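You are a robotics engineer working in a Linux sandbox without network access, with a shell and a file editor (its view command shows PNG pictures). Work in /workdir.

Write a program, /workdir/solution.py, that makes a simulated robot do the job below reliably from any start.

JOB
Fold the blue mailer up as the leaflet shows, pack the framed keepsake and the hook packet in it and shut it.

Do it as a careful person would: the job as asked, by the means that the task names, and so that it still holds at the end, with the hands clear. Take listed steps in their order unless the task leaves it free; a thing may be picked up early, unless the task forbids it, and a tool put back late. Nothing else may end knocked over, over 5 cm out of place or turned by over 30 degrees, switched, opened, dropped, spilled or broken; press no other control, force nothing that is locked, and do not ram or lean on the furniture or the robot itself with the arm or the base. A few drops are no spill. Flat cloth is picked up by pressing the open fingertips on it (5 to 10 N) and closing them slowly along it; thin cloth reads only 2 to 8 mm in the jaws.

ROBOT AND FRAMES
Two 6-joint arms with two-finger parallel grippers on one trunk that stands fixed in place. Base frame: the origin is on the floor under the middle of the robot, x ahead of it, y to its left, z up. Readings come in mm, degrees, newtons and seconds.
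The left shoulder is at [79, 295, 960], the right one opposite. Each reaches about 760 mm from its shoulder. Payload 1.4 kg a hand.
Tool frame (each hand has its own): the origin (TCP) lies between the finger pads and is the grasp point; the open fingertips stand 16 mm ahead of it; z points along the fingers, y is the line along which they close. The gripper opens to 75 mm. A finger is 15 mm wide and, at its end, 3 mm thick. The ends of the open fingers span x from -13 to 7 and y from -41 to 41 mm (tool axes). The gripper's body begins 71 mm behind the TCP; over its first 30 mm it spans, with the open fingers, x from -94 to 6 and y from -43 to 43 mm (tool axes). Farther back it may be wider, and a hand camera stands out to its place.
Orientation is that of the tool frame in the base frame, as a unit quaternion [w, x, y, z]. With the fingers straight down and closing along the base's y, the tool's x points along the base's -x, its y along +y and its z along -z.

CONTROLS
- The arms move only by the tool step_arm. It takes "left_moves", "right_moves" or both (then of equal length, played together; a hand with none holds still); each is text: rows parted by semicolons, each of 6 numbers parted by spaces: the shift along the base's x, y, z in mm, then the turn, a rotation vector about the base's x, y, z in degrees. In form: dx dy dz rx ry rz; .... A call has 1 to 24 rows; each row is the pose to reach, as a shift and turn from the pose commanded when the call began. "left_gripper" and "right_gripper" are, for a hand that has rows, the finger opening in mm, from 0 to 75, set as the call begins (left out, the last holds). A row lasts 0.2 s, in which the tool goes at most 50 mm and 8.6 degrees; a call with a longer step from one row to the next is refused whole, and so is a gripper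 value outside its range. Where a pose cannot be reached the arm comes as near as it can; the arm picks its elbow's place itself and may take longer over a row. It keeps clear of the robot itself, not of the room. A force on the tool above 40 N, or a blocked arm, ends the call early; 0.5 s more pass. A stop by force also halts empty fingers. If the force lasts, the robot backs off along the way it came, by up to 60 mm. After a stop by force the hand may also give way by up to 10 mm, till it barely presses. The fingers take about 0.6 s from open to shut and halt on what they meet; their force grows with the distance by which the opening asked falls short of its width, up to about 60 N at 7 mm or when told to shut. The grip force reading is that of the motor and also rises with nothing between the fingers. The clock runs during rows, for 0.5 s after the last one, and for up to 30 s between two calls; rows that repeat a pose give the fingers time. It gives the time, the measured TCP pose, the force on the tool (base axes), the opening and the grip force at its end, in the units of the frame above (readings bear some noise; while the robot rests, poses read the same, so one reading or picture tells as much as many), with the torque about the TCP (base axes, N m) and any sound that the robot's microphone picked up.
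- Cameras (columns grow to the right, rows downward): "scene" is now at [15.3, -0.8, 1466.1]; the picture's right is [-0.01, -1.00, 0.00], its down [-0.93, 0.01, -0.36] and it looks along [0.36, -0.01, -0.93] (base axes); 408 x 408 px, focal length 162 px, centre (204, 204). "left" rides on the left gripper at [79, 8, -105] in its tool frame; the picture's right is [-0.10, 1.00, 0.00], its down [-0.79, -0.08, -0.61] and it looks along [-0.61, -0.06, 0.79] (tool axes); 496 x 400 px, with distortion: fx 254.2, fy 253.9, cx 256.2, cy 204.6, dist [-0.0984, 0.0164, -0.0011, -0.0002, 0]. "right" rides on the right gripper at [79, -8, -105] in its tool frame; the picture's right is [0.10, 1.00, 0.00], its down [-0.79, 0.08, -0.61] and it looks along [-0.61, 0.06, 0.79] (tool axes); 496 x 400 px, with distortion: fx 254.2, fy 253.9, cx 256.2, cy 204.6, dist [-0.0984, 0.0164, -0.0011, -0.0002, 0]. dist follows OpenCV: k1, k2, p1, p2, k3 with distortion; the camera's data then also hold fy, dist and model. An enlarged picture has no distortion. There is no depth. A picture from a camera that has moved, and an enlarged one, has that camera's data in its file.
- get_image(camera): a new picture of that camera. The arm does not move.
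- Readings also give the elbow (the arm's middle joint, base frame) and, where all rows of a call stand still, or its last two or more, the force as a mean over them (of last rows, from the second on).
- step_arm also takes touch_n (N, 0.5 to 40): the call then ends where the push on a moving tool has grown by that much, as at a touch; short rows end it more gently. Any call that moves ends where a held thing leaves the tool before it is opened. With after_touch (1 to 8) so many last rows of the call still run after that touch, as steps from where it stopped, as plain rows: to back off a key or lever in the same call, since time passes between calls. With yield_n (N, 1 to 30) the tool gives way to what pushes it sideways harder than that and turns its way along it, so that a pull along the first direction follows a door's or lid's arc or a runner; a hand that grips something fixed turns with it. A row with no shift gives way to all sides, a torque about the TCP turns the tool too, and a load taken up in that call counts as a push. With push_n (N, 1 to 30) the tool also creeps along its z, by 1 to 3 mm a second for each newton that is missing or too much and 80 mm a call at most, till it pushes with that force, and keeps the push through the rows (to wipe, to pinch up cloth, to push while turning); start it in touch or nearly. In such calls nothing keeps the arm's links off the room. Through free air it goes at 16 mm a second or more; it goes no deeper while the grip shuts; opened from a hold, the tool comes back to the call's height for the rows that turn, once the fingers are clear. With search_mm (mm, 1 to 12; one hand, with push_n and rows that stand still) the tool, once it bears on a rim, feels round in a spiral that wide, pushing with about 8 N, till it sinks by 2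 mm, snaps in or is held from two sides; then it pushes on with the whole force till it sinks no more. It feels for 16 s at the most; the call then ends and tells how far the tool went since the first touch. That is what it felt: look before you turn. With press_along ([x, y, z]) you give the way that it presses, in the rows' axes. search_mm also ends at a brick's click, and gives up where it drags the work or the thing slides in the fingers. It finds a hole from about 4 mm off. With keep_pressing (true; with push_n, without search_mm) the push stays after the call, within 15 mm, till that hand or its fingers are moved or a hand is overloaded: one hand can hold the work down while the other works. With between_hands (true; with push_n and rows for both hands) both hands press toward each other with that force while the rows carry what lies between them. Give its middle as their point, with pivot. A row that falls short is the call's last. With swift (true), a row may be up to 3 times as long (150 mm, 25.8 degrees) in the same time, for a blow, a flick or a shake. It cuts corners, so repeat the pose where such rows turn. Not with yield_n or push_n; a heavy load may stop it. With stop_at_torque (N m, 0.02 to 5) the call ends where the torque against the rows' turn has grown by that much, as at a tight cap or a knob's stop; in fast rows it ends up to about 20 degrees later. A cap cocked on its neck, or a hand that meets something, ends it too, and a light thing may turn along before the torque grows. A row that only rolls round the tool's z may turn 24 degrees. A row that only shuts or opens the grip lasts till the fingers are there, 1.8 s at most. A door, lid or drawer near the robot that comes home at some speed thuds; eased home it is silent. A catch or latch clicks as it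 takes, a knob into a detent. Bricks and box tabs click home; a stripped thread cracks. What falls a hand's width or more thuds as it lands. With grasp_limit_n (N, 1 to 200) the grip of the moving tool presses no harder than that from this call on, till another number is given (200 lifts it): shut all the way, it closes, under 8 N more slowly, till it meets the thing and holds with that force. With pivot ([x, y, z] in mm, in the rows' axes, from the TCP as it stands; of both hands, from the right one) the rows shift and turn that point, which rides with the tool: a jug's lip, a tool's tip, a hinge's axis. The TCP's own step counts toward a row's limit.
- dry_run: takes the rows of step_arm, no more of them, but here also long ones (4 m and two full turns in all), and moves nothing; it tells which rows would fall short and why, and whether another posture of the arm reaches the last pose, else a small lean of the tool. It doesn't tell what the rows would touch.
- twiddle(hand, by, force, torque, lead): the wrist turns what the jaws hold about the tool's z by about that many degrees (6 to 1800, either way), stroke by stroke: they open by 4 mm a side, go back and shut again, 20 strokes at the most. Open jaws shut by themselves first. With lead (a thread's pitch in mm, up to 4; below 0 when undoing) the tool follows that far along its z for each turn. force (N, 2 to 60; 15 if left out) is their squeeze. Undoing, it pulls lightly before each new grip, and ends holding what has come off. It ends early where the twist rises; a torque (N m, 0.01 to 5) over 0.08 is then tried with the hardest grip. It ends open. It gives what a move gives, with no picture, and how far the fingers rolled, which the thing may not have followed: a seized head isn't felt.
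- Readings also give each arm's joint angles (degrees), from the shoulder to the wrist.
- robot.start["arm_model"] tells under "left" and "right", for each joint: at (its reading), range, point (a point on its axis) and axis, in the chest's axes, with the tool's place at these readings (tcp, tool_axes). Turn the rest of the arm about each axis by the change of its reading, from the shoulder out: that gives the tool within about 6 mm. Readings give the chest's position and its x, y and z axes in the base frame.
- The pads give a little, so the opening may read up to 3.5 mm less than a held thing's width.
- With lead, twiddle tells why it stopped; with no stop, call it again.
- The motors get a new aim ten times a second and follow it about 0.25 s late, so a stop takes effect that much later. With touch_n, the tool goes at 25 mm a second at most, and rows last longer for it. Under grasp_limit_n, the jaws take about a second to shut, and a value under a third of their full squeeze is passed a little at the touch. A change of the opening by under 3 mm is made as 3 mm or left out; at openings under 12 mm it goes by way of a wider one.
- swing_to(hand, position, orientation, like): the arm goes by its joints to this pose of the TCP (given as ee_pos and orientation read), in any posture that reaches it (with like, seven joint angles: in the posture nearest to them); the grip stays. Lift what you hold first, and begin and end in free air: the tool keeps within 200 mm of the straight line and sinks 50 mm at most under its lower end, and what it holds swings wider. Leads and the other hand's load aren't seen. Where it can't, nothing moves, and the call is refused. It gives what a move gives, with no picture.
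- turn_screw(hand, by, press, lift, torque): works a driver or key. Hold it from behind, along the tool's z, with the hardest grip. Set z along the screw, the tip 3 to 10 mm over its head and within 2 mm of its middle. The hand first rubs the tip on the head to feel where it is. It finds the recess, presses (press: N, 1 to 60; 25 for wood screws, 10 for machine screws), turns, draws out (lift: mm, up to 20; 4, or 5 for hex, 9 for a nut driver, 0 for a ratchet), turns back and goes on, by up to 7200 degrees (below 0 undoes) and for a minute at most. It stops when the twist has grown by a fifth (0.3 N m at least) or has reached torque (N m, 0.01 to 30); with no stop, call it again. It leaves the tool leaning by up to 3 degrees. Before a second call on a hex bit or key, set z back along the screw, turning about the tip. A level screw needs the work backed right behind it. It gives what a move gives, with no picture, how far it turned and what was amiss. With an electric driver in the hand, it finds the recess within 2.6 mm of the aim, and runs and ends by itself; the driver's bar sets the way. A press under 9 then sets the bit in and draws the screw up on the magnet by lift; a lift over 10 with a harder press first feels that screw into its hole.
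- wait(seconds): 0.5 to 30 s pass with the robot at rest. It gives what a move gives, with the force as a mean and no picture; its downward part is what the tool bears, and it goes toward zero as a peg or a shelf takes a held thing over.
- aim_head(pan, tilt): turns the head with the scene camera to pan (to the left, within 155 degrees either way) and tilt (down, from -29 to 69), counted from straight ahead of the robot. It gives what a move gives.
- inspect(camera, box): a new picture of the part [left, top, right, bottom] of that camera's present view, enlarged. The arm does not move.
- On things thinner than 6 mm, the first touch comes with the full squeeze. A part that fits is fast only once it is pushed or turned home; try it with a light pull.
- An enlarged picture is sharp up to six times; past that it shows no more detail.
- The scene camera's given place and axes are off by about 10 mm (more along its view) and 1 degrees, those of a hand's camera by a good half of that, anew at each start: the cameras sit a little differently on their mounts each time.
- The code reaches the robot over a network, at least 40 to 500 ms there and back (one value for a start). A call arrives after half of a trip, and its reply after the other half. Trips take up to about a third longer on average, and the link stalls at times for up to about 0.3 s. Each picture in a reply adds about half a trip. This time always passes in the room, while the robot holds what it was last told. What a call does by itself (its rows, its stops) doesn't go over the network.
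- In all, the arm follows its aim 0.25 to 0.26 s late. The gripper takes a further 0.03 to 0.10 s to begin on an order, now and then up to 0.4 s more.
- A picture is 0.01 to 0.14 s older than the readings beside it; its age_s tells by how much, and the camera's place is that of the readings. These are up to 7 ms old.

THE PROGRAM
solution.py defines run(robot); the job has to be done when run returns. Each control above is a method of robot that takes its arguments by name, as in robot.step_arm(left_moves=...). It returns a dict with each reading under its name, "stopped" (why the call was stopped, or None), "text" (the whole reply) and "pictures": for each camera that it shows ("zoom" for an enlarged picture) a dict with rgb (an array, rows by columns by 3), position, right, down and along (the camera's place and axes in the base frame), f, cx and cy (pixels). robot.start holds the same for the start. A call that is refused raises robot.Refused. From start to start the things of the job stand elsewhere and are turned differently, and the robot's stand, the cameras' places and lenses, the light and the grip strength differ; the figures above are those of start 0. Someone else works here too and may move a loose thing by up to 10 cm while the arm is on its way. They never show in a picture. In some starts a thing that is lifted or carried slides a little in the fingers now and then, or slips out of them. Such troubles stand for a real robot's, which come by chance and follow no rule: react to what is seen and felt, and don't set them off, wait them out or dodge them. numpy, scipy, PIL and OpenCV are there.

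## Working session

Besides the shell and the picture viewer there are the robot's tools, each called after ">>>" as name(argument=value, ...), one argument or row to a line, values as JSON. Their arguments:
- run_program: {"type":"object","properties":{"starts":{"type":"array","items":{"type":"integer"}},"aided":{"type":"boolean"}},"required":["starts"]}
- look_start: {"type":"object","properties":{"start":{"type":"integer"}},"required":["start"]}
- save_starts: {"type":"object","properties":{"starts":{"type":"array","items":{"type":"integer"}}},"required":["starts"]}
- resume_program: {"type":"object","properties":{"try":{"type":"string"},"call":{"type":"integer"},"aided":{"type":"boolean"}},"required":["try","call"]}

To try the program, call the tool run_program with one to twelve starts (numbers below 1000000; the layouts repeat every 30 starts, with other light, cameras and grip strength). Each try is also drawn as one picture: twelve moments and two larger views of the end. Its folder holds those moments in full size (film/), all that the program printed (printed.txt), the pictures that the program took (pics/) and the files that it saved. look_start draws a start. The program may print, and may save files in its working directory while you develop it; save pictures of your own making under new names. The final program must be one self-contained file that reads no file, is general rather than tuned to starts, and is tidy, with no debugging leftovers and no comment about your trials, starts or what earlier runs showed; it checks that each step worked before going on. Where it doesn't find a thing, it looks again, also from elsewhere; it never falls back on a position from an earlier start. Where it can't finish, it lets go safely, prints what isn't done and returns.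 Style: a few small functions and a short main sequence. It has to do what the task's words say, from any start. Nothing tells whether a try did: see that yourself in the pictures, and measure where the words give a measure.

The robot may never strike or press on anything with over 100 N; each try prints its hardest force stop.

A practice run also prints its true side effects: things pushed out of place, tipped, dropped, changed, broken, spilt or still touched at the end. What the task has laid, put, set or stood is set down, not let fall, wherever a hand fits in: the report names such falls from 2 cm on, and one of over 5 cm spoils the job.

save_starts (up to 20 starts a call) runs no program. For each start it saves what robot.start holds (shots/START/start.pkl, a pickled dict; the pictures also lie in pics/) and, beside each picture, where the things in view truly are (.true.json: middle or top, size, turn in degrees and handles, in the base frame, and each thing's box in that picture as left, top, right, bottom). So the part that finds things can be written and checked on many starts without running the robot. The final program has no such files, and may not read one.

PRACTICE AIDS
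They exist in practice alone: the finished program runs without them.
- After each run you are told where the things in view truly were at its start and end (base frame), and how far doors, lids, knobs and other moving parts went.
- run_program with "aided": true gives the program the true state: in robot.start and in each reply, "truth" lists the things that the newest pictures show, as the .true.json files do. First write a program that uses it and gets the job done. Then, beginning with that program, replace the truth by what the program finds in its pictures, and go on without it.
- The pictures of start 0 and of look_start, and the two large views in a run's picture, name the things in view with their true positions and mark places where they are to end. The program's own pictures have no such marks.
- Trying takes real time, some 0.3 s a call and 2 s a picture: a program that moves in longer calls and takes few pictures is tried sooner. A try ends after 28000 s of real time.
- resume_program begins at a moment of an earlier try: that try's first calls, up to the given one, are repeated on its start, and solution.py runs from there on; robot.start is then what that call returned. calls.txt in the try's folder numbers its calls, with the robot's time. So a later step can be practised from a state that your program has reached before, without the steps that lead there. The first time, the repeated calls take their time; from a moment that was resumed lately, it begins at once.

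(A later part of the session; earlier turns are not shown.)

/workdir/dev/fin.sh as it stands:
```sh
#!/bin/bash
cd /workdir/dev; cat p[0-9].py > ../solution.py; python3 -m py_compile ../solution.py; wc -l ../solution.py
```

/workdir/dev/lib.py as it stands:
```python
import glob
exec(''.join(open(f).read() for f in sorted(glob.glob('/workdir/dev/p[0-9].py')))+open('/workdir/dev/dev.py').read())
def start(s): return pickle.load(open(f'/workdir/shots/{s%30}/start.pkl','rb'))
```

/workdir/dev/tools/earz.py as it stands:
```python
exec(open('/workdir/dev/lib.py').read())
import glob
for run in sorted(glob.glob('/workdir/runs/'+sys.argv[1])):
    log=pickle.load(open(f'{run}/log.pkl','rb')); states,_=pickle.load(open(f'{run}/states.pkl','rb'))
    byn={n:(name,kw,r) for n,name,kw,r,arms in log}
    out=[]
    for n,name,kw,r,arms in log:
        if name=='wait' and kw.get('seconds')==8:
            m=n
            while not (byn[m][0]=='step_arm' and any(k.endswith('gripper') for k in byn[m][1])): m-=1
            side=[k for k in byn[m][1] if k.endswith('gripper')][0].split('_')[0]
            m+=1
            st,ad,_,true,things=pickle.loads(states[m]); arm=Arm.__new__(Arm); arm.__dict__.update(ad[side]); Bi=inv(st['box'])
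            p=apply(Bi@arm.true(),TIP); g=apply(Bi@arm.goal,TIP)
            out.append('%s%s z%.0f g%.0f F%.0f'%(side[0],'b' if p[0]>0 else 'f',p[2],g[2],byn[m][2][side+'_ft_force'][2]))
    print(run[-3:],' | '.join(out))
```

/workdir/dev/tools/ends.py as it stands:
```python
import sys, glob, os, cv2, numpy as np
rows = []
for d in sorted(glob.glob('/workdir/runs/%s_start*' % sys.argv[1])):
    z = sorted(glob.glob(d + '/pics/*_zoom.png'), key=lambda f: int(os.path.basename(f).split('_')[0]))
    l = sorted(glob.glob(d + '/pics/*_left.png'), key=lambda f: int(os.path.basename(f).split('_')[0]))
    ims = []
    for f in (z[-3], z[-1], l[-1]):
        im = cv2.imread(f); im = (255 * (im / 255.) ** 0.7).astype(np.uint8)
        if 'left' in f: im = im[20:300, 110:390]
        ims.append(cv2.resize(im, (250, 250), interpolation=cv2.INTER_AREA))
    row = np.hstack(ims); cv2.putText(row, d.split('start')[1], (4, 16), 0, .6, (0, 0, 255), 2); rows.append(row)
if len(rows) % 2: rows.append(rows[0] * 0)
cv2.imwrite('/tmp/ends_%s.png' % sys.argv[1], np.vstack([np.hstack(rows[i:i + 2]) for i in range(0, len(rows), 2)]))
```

```bash
cd /workdir/dev; python3 tools/earz.py '092*'; grep -n -B4 -A3 "force on the tool" ../runs/092_*/out.txt | cut -c1-220; grep -c "Trying again\|not done" ../runs/092_*/printed.txt;  grep -h "Trying again\|not done" ../runs/092_*/printed.txt; python3 tools/ends.py 092
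```

```text
325 rb z14 g13 F3 | rf z13 g13 F4 | lb z12 g13 F-3 | lf z11 g13 F3
329 rb z15 g13 F3 | rf z14 g13 F2 | lb z12 g13 F-2 | lf z12 g13 F2
331 rb z12 g13 F3 | rf z14 g13 F3 | lb z11 g13 F-3 | lf z13 g13 F4
344 rb z15 g13 F3 | rf z15 g13 F2 | lb z11 g13 F-3 | lf z14 g13 F4
355 rb z13 g13 F3 | rf z15 g13 F3 | lb z12 g13 F-3 | lf z11 g13 F2
357 rb z13 g13 F2 | rf z15 g13 F3 | lb z12 g13 F-3 | lf z15 g13 F4
../runs/092_start344/out.txt-4-position [402.7 111.4  -9.7] -> [386. 104.   0.] edge 294
../runs/092_start344/out.txt-5-#86 look bad 0.000 at [393 107  -4] moved [ 7.3  3.2 -4. ] err [-1.   1.3  0.5] | 
../runs/092_start344/out.txt-6-calibration share 0.89 149 [394.3 108.6  -3.7] [-0.2 -0.6  0.3 -1.7 -0.5  2.3] [ 0.3 -1.1  0.7 -2.8  1.8  0.1]
../runs/092_start344/out.txt-7-== raising the front wall 150
../runs/092_start344/out.txt:8:   STOP 162 stopped in row 3 (left hand): the force on the tool passed its limit at 40 N (the readings are from after the stop); the commanded pose is now the measured one
../runs/092_start344/out.txt-9-#171 look bad 0.000 at [395 109  -4] moved [ 1.   0.1 -0.1] err [-0.   0.  -0.1] | F=21(-1)
../runs/092_start344/out.txt-10-== raising the front wall 171
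../runs/092_start344/out.txt-11-#190 held | F=147 lfe=-28 rfe=-28 | l [-4.  40.7 31.3] e[-0.   0.2  2.8] F[-7  1 14] o40 p[ 4  0 -9] | r [ 27.4 -68.1  -4.5] e[-7.2 -9.3 -9.4] F[ 1  0 30] o30 p[  0   0 -25]
../runs/092_start325/printed.txt:0
../runs/092_start329/printed.txt:0
../runs/092_start331/printed.txt:0
../runs/092_start344/printed.txt:0
../runs/092_start355/printed.txt:0
../runs/092_start357/printed.txt:0
```

```bash
cd /workdir/dev; ./fin.sh; cp ../solution.py bak/final_d.py; cp p[0-9].py bak/D; md5sum ../solution.py; grep -n "truth\|open(\|pickle\|imwrite" ../solution.py; python3 -m pyflakes ../solution.py 2>&1 | head; ls ../runs | grep -c "start36[0-9]"
```

```text
1738 ../solution.py
e899b181939246516b45477d0427dbe8  ../solution.py
python3.13: No module named pyflakes
0
```

>>> run_program(
  starts=[360,361,362,363,364,365,366,367,368,369],
)

```text
start 360: the program ran to its end; ended at 1522 s after 650 calls; force stops 0; side effects: none; picture: runs/093_start360/film.png
truly, at the start (base frame, mm): blue mailer middle [340.0, 251.0, 741.0], turned -85.0 degrees; framed keepsake middle [439.0, -239.0, 754.0], turned 145.0 degrees; blue mailer inside top [344.0, 252.0, 743.0], turned -85.0 degrees; hook packet middle [505.0, -158.0, 754.0], turned 136.0 degrees; blue mailer back wall middle [432.0, 259.0, 741.0], turned to -0.0 degrees (shut 90.0, open 0.0); blue mailer front wall middle [249.0, 244.0, 741.0], turned to 0.0 degrees (shut 90.0, open 0.0); blue mailer right back ear middle [441.0, 131.0, 741.0], turned to 0.0 degrees (shut 90.0, open 0.0); blue mailer right outer wall middle [351.0, 118.0, 741.0], turned to 0.0 degrees (shut 90.0, open 0.0); blue mailer left back ear middle [420.0, 385.0, 741.0], turned to 0.0 degrees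 (shut 90.0, open 0.0); blue mailer left outer wall middle [329.0, 385.0, 741.0], turned to 0.0 degrees (shut 90.0, open 0.0); blue mailer lid middle [522.0, 266.0, 741.0], turned to -0.0 degrees (shut 90.0, open 0.0); blue mailer right wall top middle [354.0, 84.0, 741.0], turned to 0.0 degrees (shut 90.0, open 0.0); blue mailer left wall top middle [327.0, 419.0, 741.0], turned to 0.0 degrees (shut 90.0, open 0.0); blue mailer right front ear middle [260.0, 117.0, 741.0], turned to -0.0 degrees (shut 90.0, open 0.0); blue mailer left front ear middle [240.0, 371.0, 741.0], turned to -0.0 degrees (shut 90.0, open 0.0); blue mailer right lid wing middle [532.0, 152.0, 741.0], turned to 0.0 degrees (shut 90.0, open 0.0)
truly, at the end (base frame, mm): blue mailer left wall top middle [400.0, 172.0, 803.0], turned to 88.9 degrees (shut 90.0, open 0.0); blue mailer left outer wall middle [400.0, 175.0, 772.0], turned to 89.5 degrees (shut 90.0, open 0.0); goods board middle [467.0, -204.0, 743.0], turned 141.0 degrees; blue mailer left inner wall middle [400.0, 168.0, 773.0], turned to 90.5 degrees (shut 90.0, open 0.0); blue mailer left lid wing middle [401.0, 161.0, 778.0], turned to 95.5 degrees (shut 90.0, open 0.0)
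truly, parts that move: blue mailer back wall turns from 90 (shut) to 0 (open) degrees: -0 at the start, -0 to 143.9 on the way, 90.7 at the end; blue mailer front wall turns from 90 (shut) to 0 (open) degrees: 0 at the start, 0 to 144.8 on the way, 89.4 at the end; blue mailer right back ear turns from 90 (shut) to 0 (open) degrees: 0 at the start, -16.7 to 149.3 on the way, 89.5 at the end; blue mailer right outer wall turns from 90 (shut) to 0 (open) degrees: 0 at the start, 0 to 90.4 on the way, 89.5 at the end; blue mailer left back ear turns from 90 (shut) to 0 (open) degrees: 0 at the start, -6.8 to 144.8 on the way, 89.5 at the end; blue mailer left outer wall turns from 90 (shut) to 0 (open) degrees: 0 at the start, 0 to 90.4 on the way, 89.5 at the end; blue mailer lid turns from 90 (shut) to 0 (open) degrees: -0 at the start, -12.6 to 91.5 on the way, 91.5 at the end; blue mailer right wall top turns from 90 (shut) to 0 (open) degrees: 0 at the start, 0 to 98 on the way, 90.3 at the end

start 361: the program ran to its end; ended at 1464 s after 615 calls; force stops 1, the hardest at 40 N; side effects: none; picture: runs/093_start361/film.png
truly, at the start (base frame, mm): blue mailer middle [388.0, 97.0, 741.0], turned -56.0 degrees; framed keepsake middle [455.0, -242.0, 754.0], turned 16.0 degrees; blue mailer inside top [391.0, 99.0, 743.0], turned -56.0 degrees; hook packet middle [477.0, -344.0, 754.0], turned 7.0 degrees; blue mailer left lid wing middle [477.0, 294.0, 741.0], turned to 0.0 degrees (shut 90.0, open 0.0); blue mailer left inner wall middle [276.0, 265.0, 741.0], turned to 0.0 degrees (shut 90.0, open 0.0); blue mailer left back ear middle [393.0, 253.0, 741.0], turned to 0.0 degrees (shut 90.0, open 0.0); blue mailer left wall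 top middle [295.0, 237.0, 741.0], turned to 0.0 degrees (shut 90.0, open 0.0); blue mailer left outer wall middle [314.0, 209.0, 741.0], turned to 0.0 degrees (shut 90.0, open 0.0); goods board middle [464.0, -286.0, 743.0], turned 12.0 degrees; blue mailer lid middle [540.0, 198.0, 741.0], turned to -0.0 degrees (shut 90.0, open 0.0); blue mailer left front ear middle [242.0, 153.0, 741.0], turned to -0.0 degrees (shut 90.0, open 0.0); blue mailer tuck flap middle [612.0, 246.0, 741.0], turned to -0.0 degrees (shut 90.0, open 0.0); blue mailer back wall middle [465.0, 148.0, 741.0], turned to -0.0 degrees (shut 90.0, open 0.0)
truly, at the end (base frame, mm): goods board middle [464.0, -286.0, 743.0], turned 12.0 degrees; blue mailer left wall top middle [401.0, 168.0, 802.0], turned to 91.4 degrees (shut 90.0, open 0.0); blue mailer left outer wall middle [401.0, 171.0, 772.0], turned to 89.6 degrees (shut 90.0, open 0.0); blue mailer left inner wall middle [401.0, 164.0, 772.0], turned to 87.9 degrees (shut 90.0, open 0.0); blue mailer left lid wing middle [402.0, 158.0, 778.0], turned to 93.3 degrees (shut 90.0, open 0.0)
truly, parts that move: blue mailer left lid wing turns from 90 (shut) to 0 (open) degrees: 0 at the start, 0 to 156.3 on the way, 93.3 at the end; blue mailer left inner wall turns from 90 (shut) to 0 (open) degrees: 0 at the start, 0 to 108.6 on the way, 87.9 at the end; blue mailer left back ear turns from 90 (shut) to 0 (open) degrees: 0 at the start, -19.6 to 148.9 on the way, 89.5 at the end; blue mailer left wall top turns from 90 (shut) to 0 (open) degrees: 0 at the start, 0 to 99.2 on the way, 91.4 at the end; blue mailer left outer wall turns from 90 (shut) to 0 (open) degrees: 0 at the start, 0 to 90.4 on the way, 89.6 at the end; blue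 mailer lid turns from 90 (shut) to 0 (open) degrees: -0 at the start, -14.5 to 91.5 on the way, 91.4 at the end; blue mailer left front ear turns from 90 (shut) to 0 (open) degrees: -0 at the start, -21.3 to 145.6 on the way, 89.5 at the end; blue mailer tuck flap turns from 90 (shut) to 0 (open) degrees: -0 at the start, -0.1 to 119.1 on the way, 88.2 at the end

start 362: the program ran to its end; ended at 1583 s after 640 calls; force stops 0; side effects: none; picture: runs/093_start362/film.png
truly, at the start (base frame, mm): blue mailer middle [449.0, 174.0, 741.0], turned -86.0 degrees; framed keepsake middle [644.0, -199.0, 754.0], turned -60.0 degrees; blue mailer inside top [453.0, 174.0, 743.0], turned -86.0 degrees; hook packet middle [550.0, -244.0, 754.0], turned -69.0 degrees; blue mailer front wall middle [357.0, 168.0, 741.0], turned to 0.0 degrees (shut 90.0, open 0.0); blue mailer right front ear middle [366.0, 41.0, 741.0], turned to -0.0 degrees (shut 90.0, open 0.0); blue mailer left front ear middle [350.0, 295.0, 741.0], turned to -0.0 degrees (shut 90.0, open 0.0); blue mailer right outer wall middle [457.0, 40.0, 741.0], turned to 0.0 degrees (shut 90.0, open 0.0); blue mailer right wall top middle [459.0, 6.0, 741.0], turned to 0.0 degrees (shut 90.0, open 0.0); blue mailer left outer wall middle [440.0, 307.0, 741.0], turned to 0.0 degrees (shut 90.0, open 0.0); blue mailer right inner wall middle [461.0, -27.0, 741.0], turned to 0.0 degrees (shut 90.0, open 0.0); blue mailer left wall top middle [438.0, 341.0, 741.0], turned to 0.0 degrees (shut 90.0, open 0.0); blue mailer back wall middle [540.0, 180.0, 741.0], turned to -0.0 degrees (shut 90.0, open 0.0); blue mailer right back ear middle [547.0, 52.0, 741.0], turned to 0.0 degrees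 (shut 90.0, open 0.0); blue mailer left inner wall middle [436.0, 374.0, 741.0], turned to 0.0 degrees (shut 90.0, open 0.0); blue mailer left back ear middle [531.0, 307.0, 741.0], turned to 0.0 degrees (shut 90.0, open 0.0)
truly, at the end (base frame, mm): blue mailer left wall top middle [405.0, 169.0, 802.0], turned to 91.8 degrees (shut 90.0, open 0.0); blue mailer left outer wall middle [405.0, 172.0, 772.0], turned to 89.6 degrees (shut 90.0, open 0.0); blue mailer left inner wall middle [405.0, 165.0, 772.0], turned to 87.5 degrees (shut 90.0, open 0.0); blue mailer left lid wing middle [406.0, 159.0, 778.0], turned to 94.3 degrees (shut 90.0, open 0.0)
truly, parts that move: blue mailer front wall turns from 90 (shut) to 0 (open) degrees: 0 at the start, 0 to 146.9 on the way, 89.4 at the end; blue mailer right front ear turns from 90 (shut) to 0 (open) degrees: -0 at the start, -27.9 to 142.8 on the way, 89.5 at the end; blue mailer left front ear turns from 90 (shut) to 0 (open) degrees: -0 at the start, -27.9 to 148.3 on the way, 89.5 at the end; blue mailer right outer wall turns from 90 (shut) to 0 (open) degrees: 0 at the start, 0 to 90.5 on the way, 89.5 at the end; blue mailer right wall top turns from 90 (shut) to 0 (open) degrees: 0 at the start, 0 to 98.1 on the way, 89.1 at the end; blue mailer left outer wall turns from 90 (shut) to 0 (open) degrees: 0 at the start, 0 to 90.4 on the way, 89.6 at the end; blue mailer right inner wall turns from 90 (shut) to 0 (open) degrees: 0 at the start, 0 to 109.8 on the way, 90.2 at the end; blue mailer left wall top turns from 90 (shut) to 0 (open) degrees: 0 at the start, 0 to 99.6 on the way, 91.8 at the end

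start 363: the program ran to its end; ended at 1491 s after 624 calls; force stops 0; side effects: none; picture: runs/093_start363/film.png
truly, at the start (base frame, mm): blue mailer middle [344.0, 115.0, 741.0], turned -63.0 degrees; framed keepsake middle [397.0, -209.0, 754.0], turned 77.0 degrees; blue mailer inside top [348.0, 117.0, 743.0], turned -63.0 degrees; hook packet middle [497.0, -240.0, 754.0], turned 68.0 degrees; blue mailer front wall middle [263.0, 73.0, 741.0], turned to 0.0 degrees (shut 90.0, open 0.0); goods board middle [440.0, -222.0, 743.0], turned 73.0 degrees; blue mailer right inner wall middle [436.0, -64.0, 741.0], turned to 0.0 degrees (shut 90.0, open 0.0); blue mailer right front ear middle [322.0, -40.0, 741.0], turned to -0.0 degrees (shut 90.0, open 0.0); blue mailer back wall middle [426.0, 157.0, 741.0], turned to -0.0 degrees (shut 90.0, open 0.0); blue mailer left front ear middle [206.0, 187.0, 741.0], turned to -0.0 degrees (shut 90.0, open 0.0); blue mailer left outer wall middle [283.0, 234.0, 741.0], turned to 0.0 degrees (shut 90.0, open 0.0); blue mailer right outer wall middle [406.0, -4.0, 741.0], turned to 0.0 degrees (shut 90.0, open 0.0); blue mailer right wall top middle [421.0, -34.0, 741.0], turned to 0.0 degrees (shut 90.0, open 0.0); blue mailer left wall top middle [268.0, 265.0, 741.0], turned to 0.0 degrees (shut 90.0, open 0.0); blue mailer left back ear middle [367.0, 270.0, 741.0], turned to 0.0 degrees (shut 90.0, open 0.0); blue mailer right back ear middle [483.0, 43.0, 741.0], turned to 0.0 degrees (shut 90.0, open 0.0)
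truly, at the end (base frame, mm): goods board middle [440.0, -222.0, 743.0], turned 73.0 degrees; blue mailer left wall top middle [403.0, 159.0, 802.0], turned to 90.8 degrees (shut 90.0, open 0.0); blue mailer left outer wall middle [403.0, 163.0, 772.0], turned to 89.5 degrees (shut 90.0, open 0.0); blue mailer left inner wall middle [403.0, 155.0, 772.0], turned to 88.6 degrees (shut 90.0, open 0.0); blue mailer left lid wing middle [403.0, 151.0, 778.0], turned to 89.9 degrees (shut 90.0, open 0.0)
truly, parts that move: blue mailer front wall turns from 90 (shut) to 0 (open) degrees: 0 at the start, 0 to 146.8 on the way, 89.4 at the end; blue mailer right inner wall turns from 90 (shut) to 0 (open) degrees: 0 at the start, 0 to 111.5 on the way, 89.9 at the end; blue mailer right front ear turns from 90 (shut) to 0 (open) degrees: -0 at the start, -27.9 to 142.6 on the way, 89.5 at the end; blue mailer back wall turns from 90 (shut) to 0 (open) degrees: -0 at the start, -0.1 to 143.7 on the way, 90.7 at the end; blue mailer left front ear turns from 90 (shut) to 0 (open) degrees: -0 at the start, -27.9 to 144.5 on the way, 89.5 at the end; blue mailer left outer wall turns from 90 (shut) to 0 (open) degrees: 0 at the start, 0 to 90.4 on the way, 89.5 at the end; blue mailer right outer wall turns from 90 (shut) to 0 (open) degrees: 0 at the start, 0 to 90.5 on the way, 89.5 at the end; blue mailer right wall top turns from 90 (shut) to 0 (open) degrees: 0 at the start, 0 to 98.5 on the way, 89.4 at the end

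start 364: the program ran to its end; ended at 1584 s after 590 calls; force stops 1, the hardest at 40 N; side effects: none; picture: runs/093_start364/film.png
truly, at the start (base frame, mm): blue mailer middle [381.0, 49.0, 741.0], turned -83.0 degrees; framed keepsake middle [427.0, -342.0, 754.0], turned -140.0 degrees; blue mailer inside top [385.0, 49.0, 743.0], turned -83.0 degrees; hook packet middle [366.0, -256.0, 754.0], turned -149.0 degrees; goods board middle [401.0, -305.0, 743.0], turned -144.0 degrees; blue mailer right inner wall middle [406.0, -151.0, 741.0], turned to 0.0 degrees (shut 90.0, open 0.0); blue mailer right wall top middle [402.0, -118.0, 741.0], turned to 0.0 degrees (shut 90.0, open 0.0); blue mailer front wall middle [290.0, 37.0, 741.0], turned to 0.0 degrees (shut 90.0, open 0.0); blue mailer right outer wall middle [398.0, -84.0, 741.0], turned to 0.0 degrees (shut 90.0, open 0.0); blue mailer right front ear middle [307.0, -89.0, 741.0], turned to -0.0 degrees (shut 90.0, open 0.0); blue mailer left front ear middle [275.0, 164.0, 741.0], turned to -0.0 degrees (shut 90.0, open 0.0); blue mailer right back ear middle [487.0, -66.0, 741.0], turned to 0.0 degrees (shut 90.0, open 0.0); blue mailer left outer wall middle [364.0, 182.0, 741.0], turned to 0.0 degrees (shut 90.0, open 0.0); blue mailer left wall top middle [360.0, 215.0, 741.0], turned to 0.0 degrees (shut 90.0, open 0.0); blue mailer back wall middle [473.0, 60.0, 741.0], turned to -0.0 degrees (shut 90.0, open 0.0); blue mailer left inner wall middle [356.0, 248.0, 741.0], turned to 0.0 degrees (shut 90.0, open 0.0)
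truly, at the end (base frame, mm): blue mailer middle [409.0, 63.0, 741.0], turned -91.0 degrees; goods board middle [401.0, -305.0, 743.0], turned -144.0 degrees; blue mailer left wall top middle [410.0, 163.0, 803.0], turned to 89.6 degrees (shut 90.0, open 0.0); blue mailer left outer wall middle [410.0, 166.0, 772.0], turned to 89.5 degrees (shut 90.0, open 0.0); blue mailer left inner wall middle [410.0, 159.0, 773.0], turned to 89.7 degrees (shut 90.0, open 0.0); blue mailer left lid wing middle [411.0, 154.0, 778.0], turned to 92.4 degrees (shut 90.0, open 0.0)
truly, parts that move: blue mailer right inner wall turns from 90 (shut) to 0 (open) degrees: 0 at the start, 0 to 109.9 on the way, 89.4 at the end; blue mailer right wall top turns from 90 (shut) to 0 (open) degrees: 0 at the start, 0 to 98.7 on the way, 89.9 at the end; blue mailer front wall turns from 90 (shut) to 0 (open) degrees: 0 at the start, 0 to 144.9 on the way, 89.4 at the end; blue mailer right outer wall turns from 90 (shut) to 0 (open) degrees: 0 at the start, 0 to 90.5 on the way, 89.5 at the end; blue mailer right front ear turns from 90 (shut) to 0 (open) degrees: -0 at the start, -23.7 to 146 on the way, 89.5 at the end; blue mailer left front ear turns from 90 (shut) to 0 (open) degrees: -0 at the start, -23.7 to 144.9 on the way, 89.5 at the end; blue mailer right back ear turns from 90 (shut) to 0 (open) degrees: 0 at the start, -17.1 to 147.8 on the way, 89.5 at the end; blue mailer left outer wall turns from 90 (shut) to 0 (open) degrees: 0 at the start, 0 to 90.4 on the way, 89.5 at the end

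start 365: the program ran to its end; ended at 1657 s after 651 calls; force stops 0; side effects: none; picture: runs/093_start365/film.png
truly, at the start (base frame, mm): blue mailer middle [458.0, 234.0, 741.0], turned -93.0 degrees; framed keepsake middle [639.0, -153.0, 754.0], turned -101.0 degrees; blue mailer inside top [462.0, 234.0, 743.0], turned -93.0 degrees; hook packet middle [537.0, -126.0, 754.0], turned -110.0 degrees; blue mailer front wall middle [367.0, 239.0, 741.0], turned to 0.0 degrees (shut 90.0, open 0.0); blue mailer right front ear middle [361.0, 112.0, 741.0], turned to -0.0 degrees (shut 90.0, open 0.0); blue mailer right outer wall middle [451.0, 100.0, 741.0], turned to 0.0 degrees (shut 90.0, open 0.0); blue mailer right wall top middle [449.0, 66.0, 741.0], turned to 0.0 degrees (shut 90.0, open 0.0); blue mailer left front ear middle [375.0, 366.0, 741.0], turned to -0.0 degrees (shut 90.0, open 0.0); blue mailer right inner wall middle [447.0, 33.0, 741.0], turned to 0.0 degrees (shut 90.0, open 0.0); blue mailer back wall middle [551.0, 229.0, 741.0], turned to -0.0 degrees (shut 90.0, open 0.0); blue mailer left outer wall middle [466.0, 368.0, 741.0], turned to 0.0 degrees (shut 90.0, open 0.0); blue mailer right back ear middle [542.0, 102.0, 741.0], turned to 0.0 degrees (shut 90.0, open 0.0); blue mailer left wall top middle [468.0, 402.0, 741.0], turned to 0.0 degrees (shut 90.0, open 0.0); blue mailer left back ear middle [556.0, 356.0, 741.0], turned to 0.0 degrees (shut 90.0, open 0.0); blue mailer left inner wall middle [470.0, 435.0, 741.0], turned to 0.0 degrees (shut 90.0, open 0.0)
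truly, at the end (base frame, mm): blue mailer middle [409.0, 61.0, 741.0], turned -89.0 degrees; blue mailer left wall top middle [407.0, 161.0, 802.0], turned to 92.5 degrees (shut 90.0, open 0.0); blue mailer left outer wall middle [407.0, 165.0, 772.0], turned to 89.6 degrees (shut 90.0, open 0.0); blue mailer left inner wall middle [408.0, 158.0, 772.0], turned to 86.8 degrees (shut 90.0, open 0.0); blue mailer left lid wing middle [408.0, 152.0, 778.0], turned to 92.4 degrees (shut 90.0, open 0.0)
truly, parts that move: blue mailer front wall turns from 90 (shut) to 0 (open) degrees: 0 at the start, 0 to 146.1 on the way, 89.4 at the end; blue mailer right front ear turns from 90 (shut) to 0 (open) degrees: -0 at the start, -27.1 to 142.6 on the way, 89.5 at the end; blue mailer right outer wall turns from 90 (shut) to 0 (open) degrees: 0 at the start, 0 to 90.5 on the way, 89.5 at the end; blue mailer right wall top turns from 90 (shut) to 0 (open) degrees: 0 at the start, 0 to 98.6 on the way, 89.6 at the end; blue mailer left front ear turns from 90 (shut) to 0 (open) degrees: -0 at the start, -27.1 to 147.2 on the way, 89.5 at the end; blue mailer right inner wall turns from 90 (shut) to 0 (open) degrees: 0 at the start, 0 to 112.3 on the way, 89.7 at the end; blue mailer back wall turns from 90 (shut) to 0 (open) degrees: -0 at the start, -0 to 143.9 on the way, 90.7 at the end; blue mailer left outer wall turns from 90 (shut) to 0 (open) degrees: 0 at the start, 0 to 90.4 on the way, 89.6 at the end

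start 366: the program ran to its end; ended at 1436 s after 557 calls; force stops 0; side effects: none; picture: runs/093_start366/film.png
truly, at the start (base frame, mm): blue mailer middle [372.0, 51.0, 741.0], turned -91.0 degrees; framed keepsake middle [372.0, -333.0, 754.0], turned 138.0 degrees; blue mailer inside top [376.0, 51.0, 743.0], turned -91.0 degrees; hook packet middle [447.0, -260.0, 754.0], turned 129.0 degrees; blue mailer front wall middle [280.0, 52.0, 741.0], turned to 0.0 degrees (shut 90.0, open 0.0); blue mailer left front ear middle [283.0, 179.0, 741.0], turned to -0.0 degrees (shut 90.0, open 0.0); blue mailer right front ear middle [280.0, -75.0, 741.0], turned to -0.0 degrees (shut 90.0, open 0.0); blue mailer left outer wall middle [373.0, 185.0, 741.0], turned to 0.0 degrees (shut 90.0, open 0.0); blue mailer right outer wall middle [370.0, -83.0, 741.0], turned to 0.0 degrees (shut 90.0, open 0.0); blue mailer left wall top middle [374.0, 219.0, 741.0], turned to 0.0 degrees (shut 90.0, open 0.0); blue mailer back wall middle [464.0, 50.0, 741.0], turned to -0.0 degrees (shut 90.0, open 0.0); blue mailer right wall top middle [370.0, -117.0, 741.0], turned to 0.0 degrees (shut 90.0, open 0.0); blue mailer left inner wall middle [374.0, 252.0, 741.0], turned to 0.0 degrees (shut 90.0, open 0.0); blue mailer right inner wall middle [369.0, -150.0, 741.0], turned to 0.0 degrees (shut 90.0, open 0.0); blue mailer left back ear middle [464.0, 177.0, 741.0], turned to 0.0 degrees (shut 90.0, open 0.0); blue mailer right back ear middle [461.0, -78.0, 741.0], turned to 0.0 degrees (shut 90.0, open 0.0)
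truly, at the end (base frame, mm): goods board middle [404.0, -302.0, 743.0], turned 134.0 degrees; blue mailer left wall top middle [403.0, 158.0, 802.0], turned to 90.7 degrees (shut 90.0, open 0.0); blue mailer left outer wall middle [403.0, 161.0, 772.0], turned to 89.5 degrees (shut 90.0, open 0.0); blue mailer left inner wall middle [403.0, 154.0, 772.0], turned to 88.6 degrees (shut 90.0, open 0.0); blue mailer left lid wing middle [404.0, 149.0, 778.0], turned to 92.5 degrees (shut 90.0, open 0.0)
truly, parts that move: blue mailer front wall turns from 90 (shut) to 0 (open) degrees: 0 at the start, 0 to 146.3 on the way, 89.4 at the end; blue mailer left front ear turns from 90 (shut) to 0 (open) degrees: -0 at the start, -27.6 to 146.3 on the way, 89.5 at the end; blue mailer right front ear turns from 90 (shut) to 0 (open) degrees: -0 at the start, -27.6 to 145.4 on the way, 89.5 at the end; blue mailer left outer wall turns from 90 (shut) to 0 (open) degrees: 0 at the start, 0 to 90.4 on the way, 89.5 at the end; blue mailer right outer wall turns from 90 (shut) to 0 (open) degrees: 0 at the start, 0 to 90.5 on the way, 89.5 at the end; blue mailer left wall top turns from 90 (shut) to 0 (open) degrees: 0 at the start, 0 to 99.4 on the way, 90.7 at the end; blue mailer back wall turns from 90 (shut) to 0 (open) degrees: -0 at the start, -0.1 to 144.1 on the way, 90.7 at the end; blue mailer right wall top turns from 90 (shut) to 0 (open) degrees: 0 at the start, 0 to 98.7 on the way, 89.2 at the end

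start 367: the program ran to its end; ended at 1413 s after 567 calls; force stops 0; side effects: none; picture: runs/093_start367/film.png
truly, at the start (base frame, mm): blue mailer middle [384.0, 87.0, 741.0], turned -97.0 degrees; framed keepsake middle [438.0, -250.0, 754.0], turned 37.0 degrees; blue mailer inside top [388.0, 87.0, 743.0], turned -97.0 degrees; hook packet middle [495.0, -339.0, 754.0], turned 28.0 degrees; blue mailer front wall middle [293.0, 98.0, 741.0], turned to 0.0 degrees (shut 90.0, open 0.0); blue mailer left front ear middle [309.0, 225.0, 741.0], turned to -0.0 degrees (shut 90.0, open 0.0); blue mailer right front ear middle [278.0, -28.0, 741.0], turned to -0.0 degrees (shut 90.0, open 0.0); blue mailer left outer wall middle [400.0, 220.0, 741.0], turned to 0.0 degrees (shut 90.0, open 0.0); blue mailer right outer wall middle [367.0, -46.0, 741.0], turned to 0.0 degrees (shut 90.0, open 0.0); blue mailer back wall middle [475.0, 76.0, 741.0], turned to -0.0 degrees (shut 90.0, open 0.0); blue mailer left wall top middle [404.0, 254.0, 741.0], turned to 0.0 degrees (shut 90.0, open 0.0); blue mailer right wall top middle [363.0, -79.0, 741.0], turned to 0.0 degrees (shut 90.0, open 0.0); blue mailer left back ear middle [489.0, 203.0, 741.0], turned to 0.0 degrees (shut 90.0, open 0.0); blue mailer left inner wall middle [408.0, 287.0, 741.0], turned to 0.0 degrees (shut 90.0, open 0.0); blue mailer right back ear middle [458.0, -50.0, 741.0], turned to 0.0 degrees (shut 90.0, open 0.0); blue mailer right inner wall middle [359.0, -112.0, 741.0], turned to 0.0 degrees (shut 90.0, open 0.0)
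truly, at the end (base frame, mm): goods board middle [463.0, -288.0, 743.0], turned 33.0 degrees; blue mailer left wall top middle [399.0, 169.0, 802.0], turned to 90.7 degrees (shut 90.0, open 0.0); blue mailer left outer wall middle [399.0, 173.0, 772.0], turned to 89.5 degrees (shut 90.0, open 0.0); blue mailer left inner wall middle [399.0, 166.0, 772.0], turned to 88.7 degrees (shut 90.0, open 0.0); blue mailer left lid wing middle [400.0, 159.0, 778.0], turned to 95.4 degrees (shut 90.0, open 0.0)
truly, parts that move: blue mailer front wall turns from 90 (shut) to 0 (open) degrees: 0 at the start, 0 to 146.9 on the way, 89.4 at the end; blue mailer left front ear turns from 90 (shut) to 0 (open) degrees: -0 at the start, -27.9 to 149.6 on the way, 89.5 at the end; blue mailer right front ear turns from 90 (shut) to 0 (open) degrees: -0 at the start, -27.9 to 143.8 on the way, 89.5 at the end; blue mailer left outer wall turns from 90 (shut) to 0 (open) degrees: 0 at the start, 0 to 90.4 on the way, 89.5 at the end; blue mailer right outer wall turns from 90 (shut) to 0 (open) degrees: 0 at the start, 0 to 90.5 on the way, 89.5 at the end; blue mailer back wall turns from 90 (shut) to 0 (open) degrees: -0 at the start, -0 to 144.3 on the way, 90.7 at the end; blue mailer left wall top turns from 90 (shut) to 0 (open) degrees: 0 at the start, 0 to 99.4 on the way, 90.7 at the end; blue mailer right wall top turns from 90 (shut) to 0 (open) degrees: 0 at the start, 0 to 98.7 on the way, 90.5 at the end

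start 368: the program ran to its end; ended at 1537 s after 627 calls; force stops 0; side effects: none; picture: runs/093_start368/film.png
truly, at the start (base frame, mm): blue mailer middle [484.0, 198.0, 741.0], turned -81.0 degrees; framed keepsake middle [496.0, -135.0, 754.0], turned 94.0 degrees; blue mailer inside top [488.0, 199.0, 743.0], turned -81.0 degrees; hook packet middle [601.0, -134.0, 754.0], turned 85.0 degrees; blue mailer front wall middle [393.0, 183.0, 741.0], turned to 0.0 degrees (shut 90.0, open 0.0); blue mailer left front ear middle [374.0, 309.0, 741.0], turned to -0.0 degrees (shut 90.0, open 0.0); blue mailer right front ear middle [415.0, 57.0, 741.0], turned to -0.0 degrees (shut 90.0, open 0.0); blue mailer left outer wall middle [462.0, 330.0, 741.0], turned to 0.0 degrees (shut 90.0, open 0.0); blue mailer left wall top middle [457.0, 364.0, 741.0], turned to 0.0 degrees (shut 90.0, open 0.0); blue mailer right outer wall middle [506.0, 66.0, 741.0], turned to 0.0 degrees (shut 90.0, open 0.0); blue mailer left inner wall middle [451.0, 396.0, 741.0], turned to 0.0 degrees (shut 90.0, open 0.0); blue mailer back wall middle [575.0, 213.0, 741.0], turned to -0.0 degrees (shut 90.0, open 0.0); blue mailer right wall top middle [511.0, 32.0, 741.0], turned to 0.0 degrees (shut 90.0, open 0.0); blue mailer left back ear middle [553.0, 338.0, 741.0], turned to 0.0 degrees (shut 90.0, open 0.0); blue mailer right inner wall middle [517.0, -1.0, 741.0], turned to 0.0 degrees (shut 90.0, open 0.0); blue mailer right back ear middle [594.0, 87.0, 741.0], turned to 0.0 degrees (shut 90.0, open 0.0)
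truly, at the end (base frame, mm): blue mailer middle [433.0, 101.0, 741.0], turned -89.0 degrees; blue mailer left wall top middle [430.0, 201.0, 802.0], turned to 91.4 degrees (shut 90.0, open 0.0); blue mailer left outer wall middle [430.0, 204.0, 772.0], turned to 89.6 degrees (shut 90.0, open 0.0); blue mailer left inner wall middle [430.0, 197.0, 772.0], turned to 87.9 degrees (shut 90.0, open 0.0); blue mailer left lid wing middle [431.0, 193.0, 778.0], turned to 89.2 degrees (shut 90.0, open 0.0); blue mailer front wall middle [371.0, 99.0, 772.0], turned to 89.4 degrees (shut 90.0, open 0.0); blue mailer tuck flap middle [374.0, 99.0, 771.0], turned to 88.2 degrees (shut 90.0, open 0.0); blue mailer lid middle [433.0, 101.0, 800.0], turned to 91.4 degrees (shut 90.0, open 0.0)
truly, parts that move: blue mailer front wall turns from 90 (shut) to 0 (open) degrees: 0 at the start, 0 to 146 on the way, 89.4 at the end; blue mailer left front ear turns from 90 (shut) to 0 (open) degrees: -0 at the start, -26.6 to 148.1 on the way, 89.5 at the end; blue mailer right front ear turns from 90 (shut) to 0 (open) degrees: -0 at the start, -26.6 to 144.1 on the way, 89.5 at the end; blue mailer left outer wall turns from 90 (shut) to 0 (open) degrees: 0 at the start, 0 to 90.4 on the way, 89.6 at the end; blue mailer left wall top turns from 90 (shut) to 0 (open) degrees: 0 at the start, 0 to 98.9 on the way, 91.4 at the end; blue mailer right outer wall turns from 90 (shut) to 0 (open) degrees: 0 at the start, -0.3 to 90.4 on the way, 89.5 at the end; blue mailer left inner wall turns from 90 (shut) to 0 (open) degrees: 0 at the start, 0 to 107.9 on the way, 87.9 at the end; blue mailer back wall turns from 90 (shut) to 0 (open) degrees: -0 at the start, -0.7 to 143.9 on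 the way, 90.7 at the end

start 369: the program ran to its end; ended at 1445 s after 646 calls; force stops 0; side effects: none; picture: runs/093_start369/film.png
truly, at the start (base frame, mm): blue mailer middle [445.0, 162.0, 741.0], turned -114.0 degrees; framed keepsake middle [543.0, -333.0, 754.0], turned -158.0 degrees; blue mailer inside top [448.0, 160.0, 743.0], turned -114.0 degrees; hook packet middle [510.0, -233.0, 754.0], turned -167.0 degrees; blue mailer front wall middle [361.0, 199.0, 741.0], turned to 0.0 degrees (shut 90.0, open 0.0); blue mailer right front ear middle [310.0, 83.0, 741.0], turned to -0.0 degrees (shut 90.0, open 0.0); blue mailer right outer wall middle [390.0, 40.0, 741.0], turned to 0.0 degrees (shut 90.0, open 0.0); blue mailer left front ear middle [414.0, 315.0, 741.0], turned to -0.0 degrees (shut 90.0, open 0.0); blue mailer right wall top middle [376.0, 9.0, 741.0], turned to 0.0 degrees (shut 90.0, open 0.0); blue mailer left outer wall middle [499.0, 284.0, 741.0], turned to 0.0 degrees (shut 90.0, open 0.0); blue mailer back wall middle [529.0, 124.0, 741.0], turned to -0.0 degrees (shut 90.0, open 0.0); blue mailer right inner wall middle [363.0, -22.0, 741.0], turned to 0.0 degrees (shut 90.0, open 0.0); blue mailer right back ear middle [476.0, 9.0, 741.0], turned to 0.0 degrees (shut 90.0, open 0.0); blue mailer left wall top middle [513.0, 315.0, 741.0], turned to 0.0 degrees (shut 90.0, open 0.0); blue mailer left back ear middle [579.0, 241.0, 741.0], turned to 0.0 degrees (shut 90.0, open 0.0); blue mailer left inner wall middle [527.0, 346.0, 741.0], turned to 0.0 degrees (shut 90.0, open 0.0)
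truly, at the end (base frame, mm): blue mailer left wall top middle [403.0, 162.0, 802.0], turned to 92.6 degrees (shut 90.0, open 0.0); goods board middle [529.0, -290.0, 743.0], turned -162.0 degrees; blue mailer left outer wall middle [403.0, 165.0, 772.0], turned to 89.6 degrees (shut 90.0, open 0.0); blue mailer left inner wall middle [403.0, 158.0, 772.0], turned to 86.7 degrees (shut 90.0, open 0.0); blue mailer left lid wing middle [404.0, 151.0, 778.0], turned to 95.2 degrees (shut 90.0, open 0.0)
truly, parts that move: blue mailer front wall turns from 90 (shut) to 0 (open) degrees: 0 at the start, 0 to 145.6 on the way, 89.4 at the end; blue mailer right front ear turns from 90 (shut) to 0 (open) degrees: -0 at the start, -25.8 to 143.3 on the way, 89.5 at the end; blue mailer right outer wall turns from 90 (shut) to 0 (open) degrees: 0 at the start, 0 to 90.5 on the way, 89.5 at the end; blue mailer left front ear turns from 90 (shut) to 0 (open) degrees: -0 at the start, -25.8 to 146.9 on the way, 89.5 at the end; blue mailer right wall top turns from 90 (shut) to 0 (open) degrees: 0 at the start, 0 to 98.2 on the way, 89.4 at the end; blue mailer left outer wall turns from 90 (shut) to 0 (open) degrees: 0 at the start, 0 to 90.4 on the way, 89.6 at the end; blue mailer back wall turns from 90 (shut) to 0 (open) degrees: -0 at the start, -0 to 144.4 on the way, 90.7 at the end; blue mailer right inner wall turns from 90 (shut) to 0 (open) degrees: 0 at the start, 0 to 109.9 on the way, 89.9 at the end
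```

```bash
cd /workdir/dev; for d in ../runs/093_*; do echo "$d: $(cat $d/printed.txt | tr '\n' '|')"; done; python3 tools/ends.py 093; for s in 361 364; do grep -n -i -B3 -A1 "force on the tool\|40 N" ../runs/093_start$s/calls.txt | cut -c1-260; done; head -c 600 ../runs/093_start361/calls.txt; md5sum ../solution.py
```

```text
../runs/093_start360: 
../runs/093_start361: 
../runs/093_start362: 
../runs/093_start363: 
../runs/093_start364: 
../runs/093_start365: 
../runs/093_start366: 
../runs/093_start367: 
../runs/093_start368: 
../runs/093_start369: 
1 1.4 s step_arm
2 3.0 s step_arm
3 4.3 s aim_head
4 4.5 s get_image
5 10.2 s step_arm
6 11.3 s wait
7 11.5 s get_image
8 15.1 s step_arm
9 16.3 s wait
10 16.5 s get_image
11 20.1 s step_arm
12 21.3 s wait
13 21.5 s get_image
14 25.1 s step_arm
15 26.3 s wait
16 26.5 s get_image
17 30.5 s step_arm
18 31.7 s wait
19 31.9 s get_image
20 33.9 s step_arm
21 35.1 s wait
22 35.3 s get_image
23 40.1 s step_arm
24 41.3 s wait
25 41.5 s get_image
26 44.7 s step_arm
27 45.9 s wait
28 46.1 s get_image
29 51.1 s step_arm
30 52.3 s wait
31 52.5 s get_image
32 57.2 s step_arm
33 63.6 s step_arm
34 64.8 s wae899b181939246516b45477d0427dbe8  ../solution.py
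```

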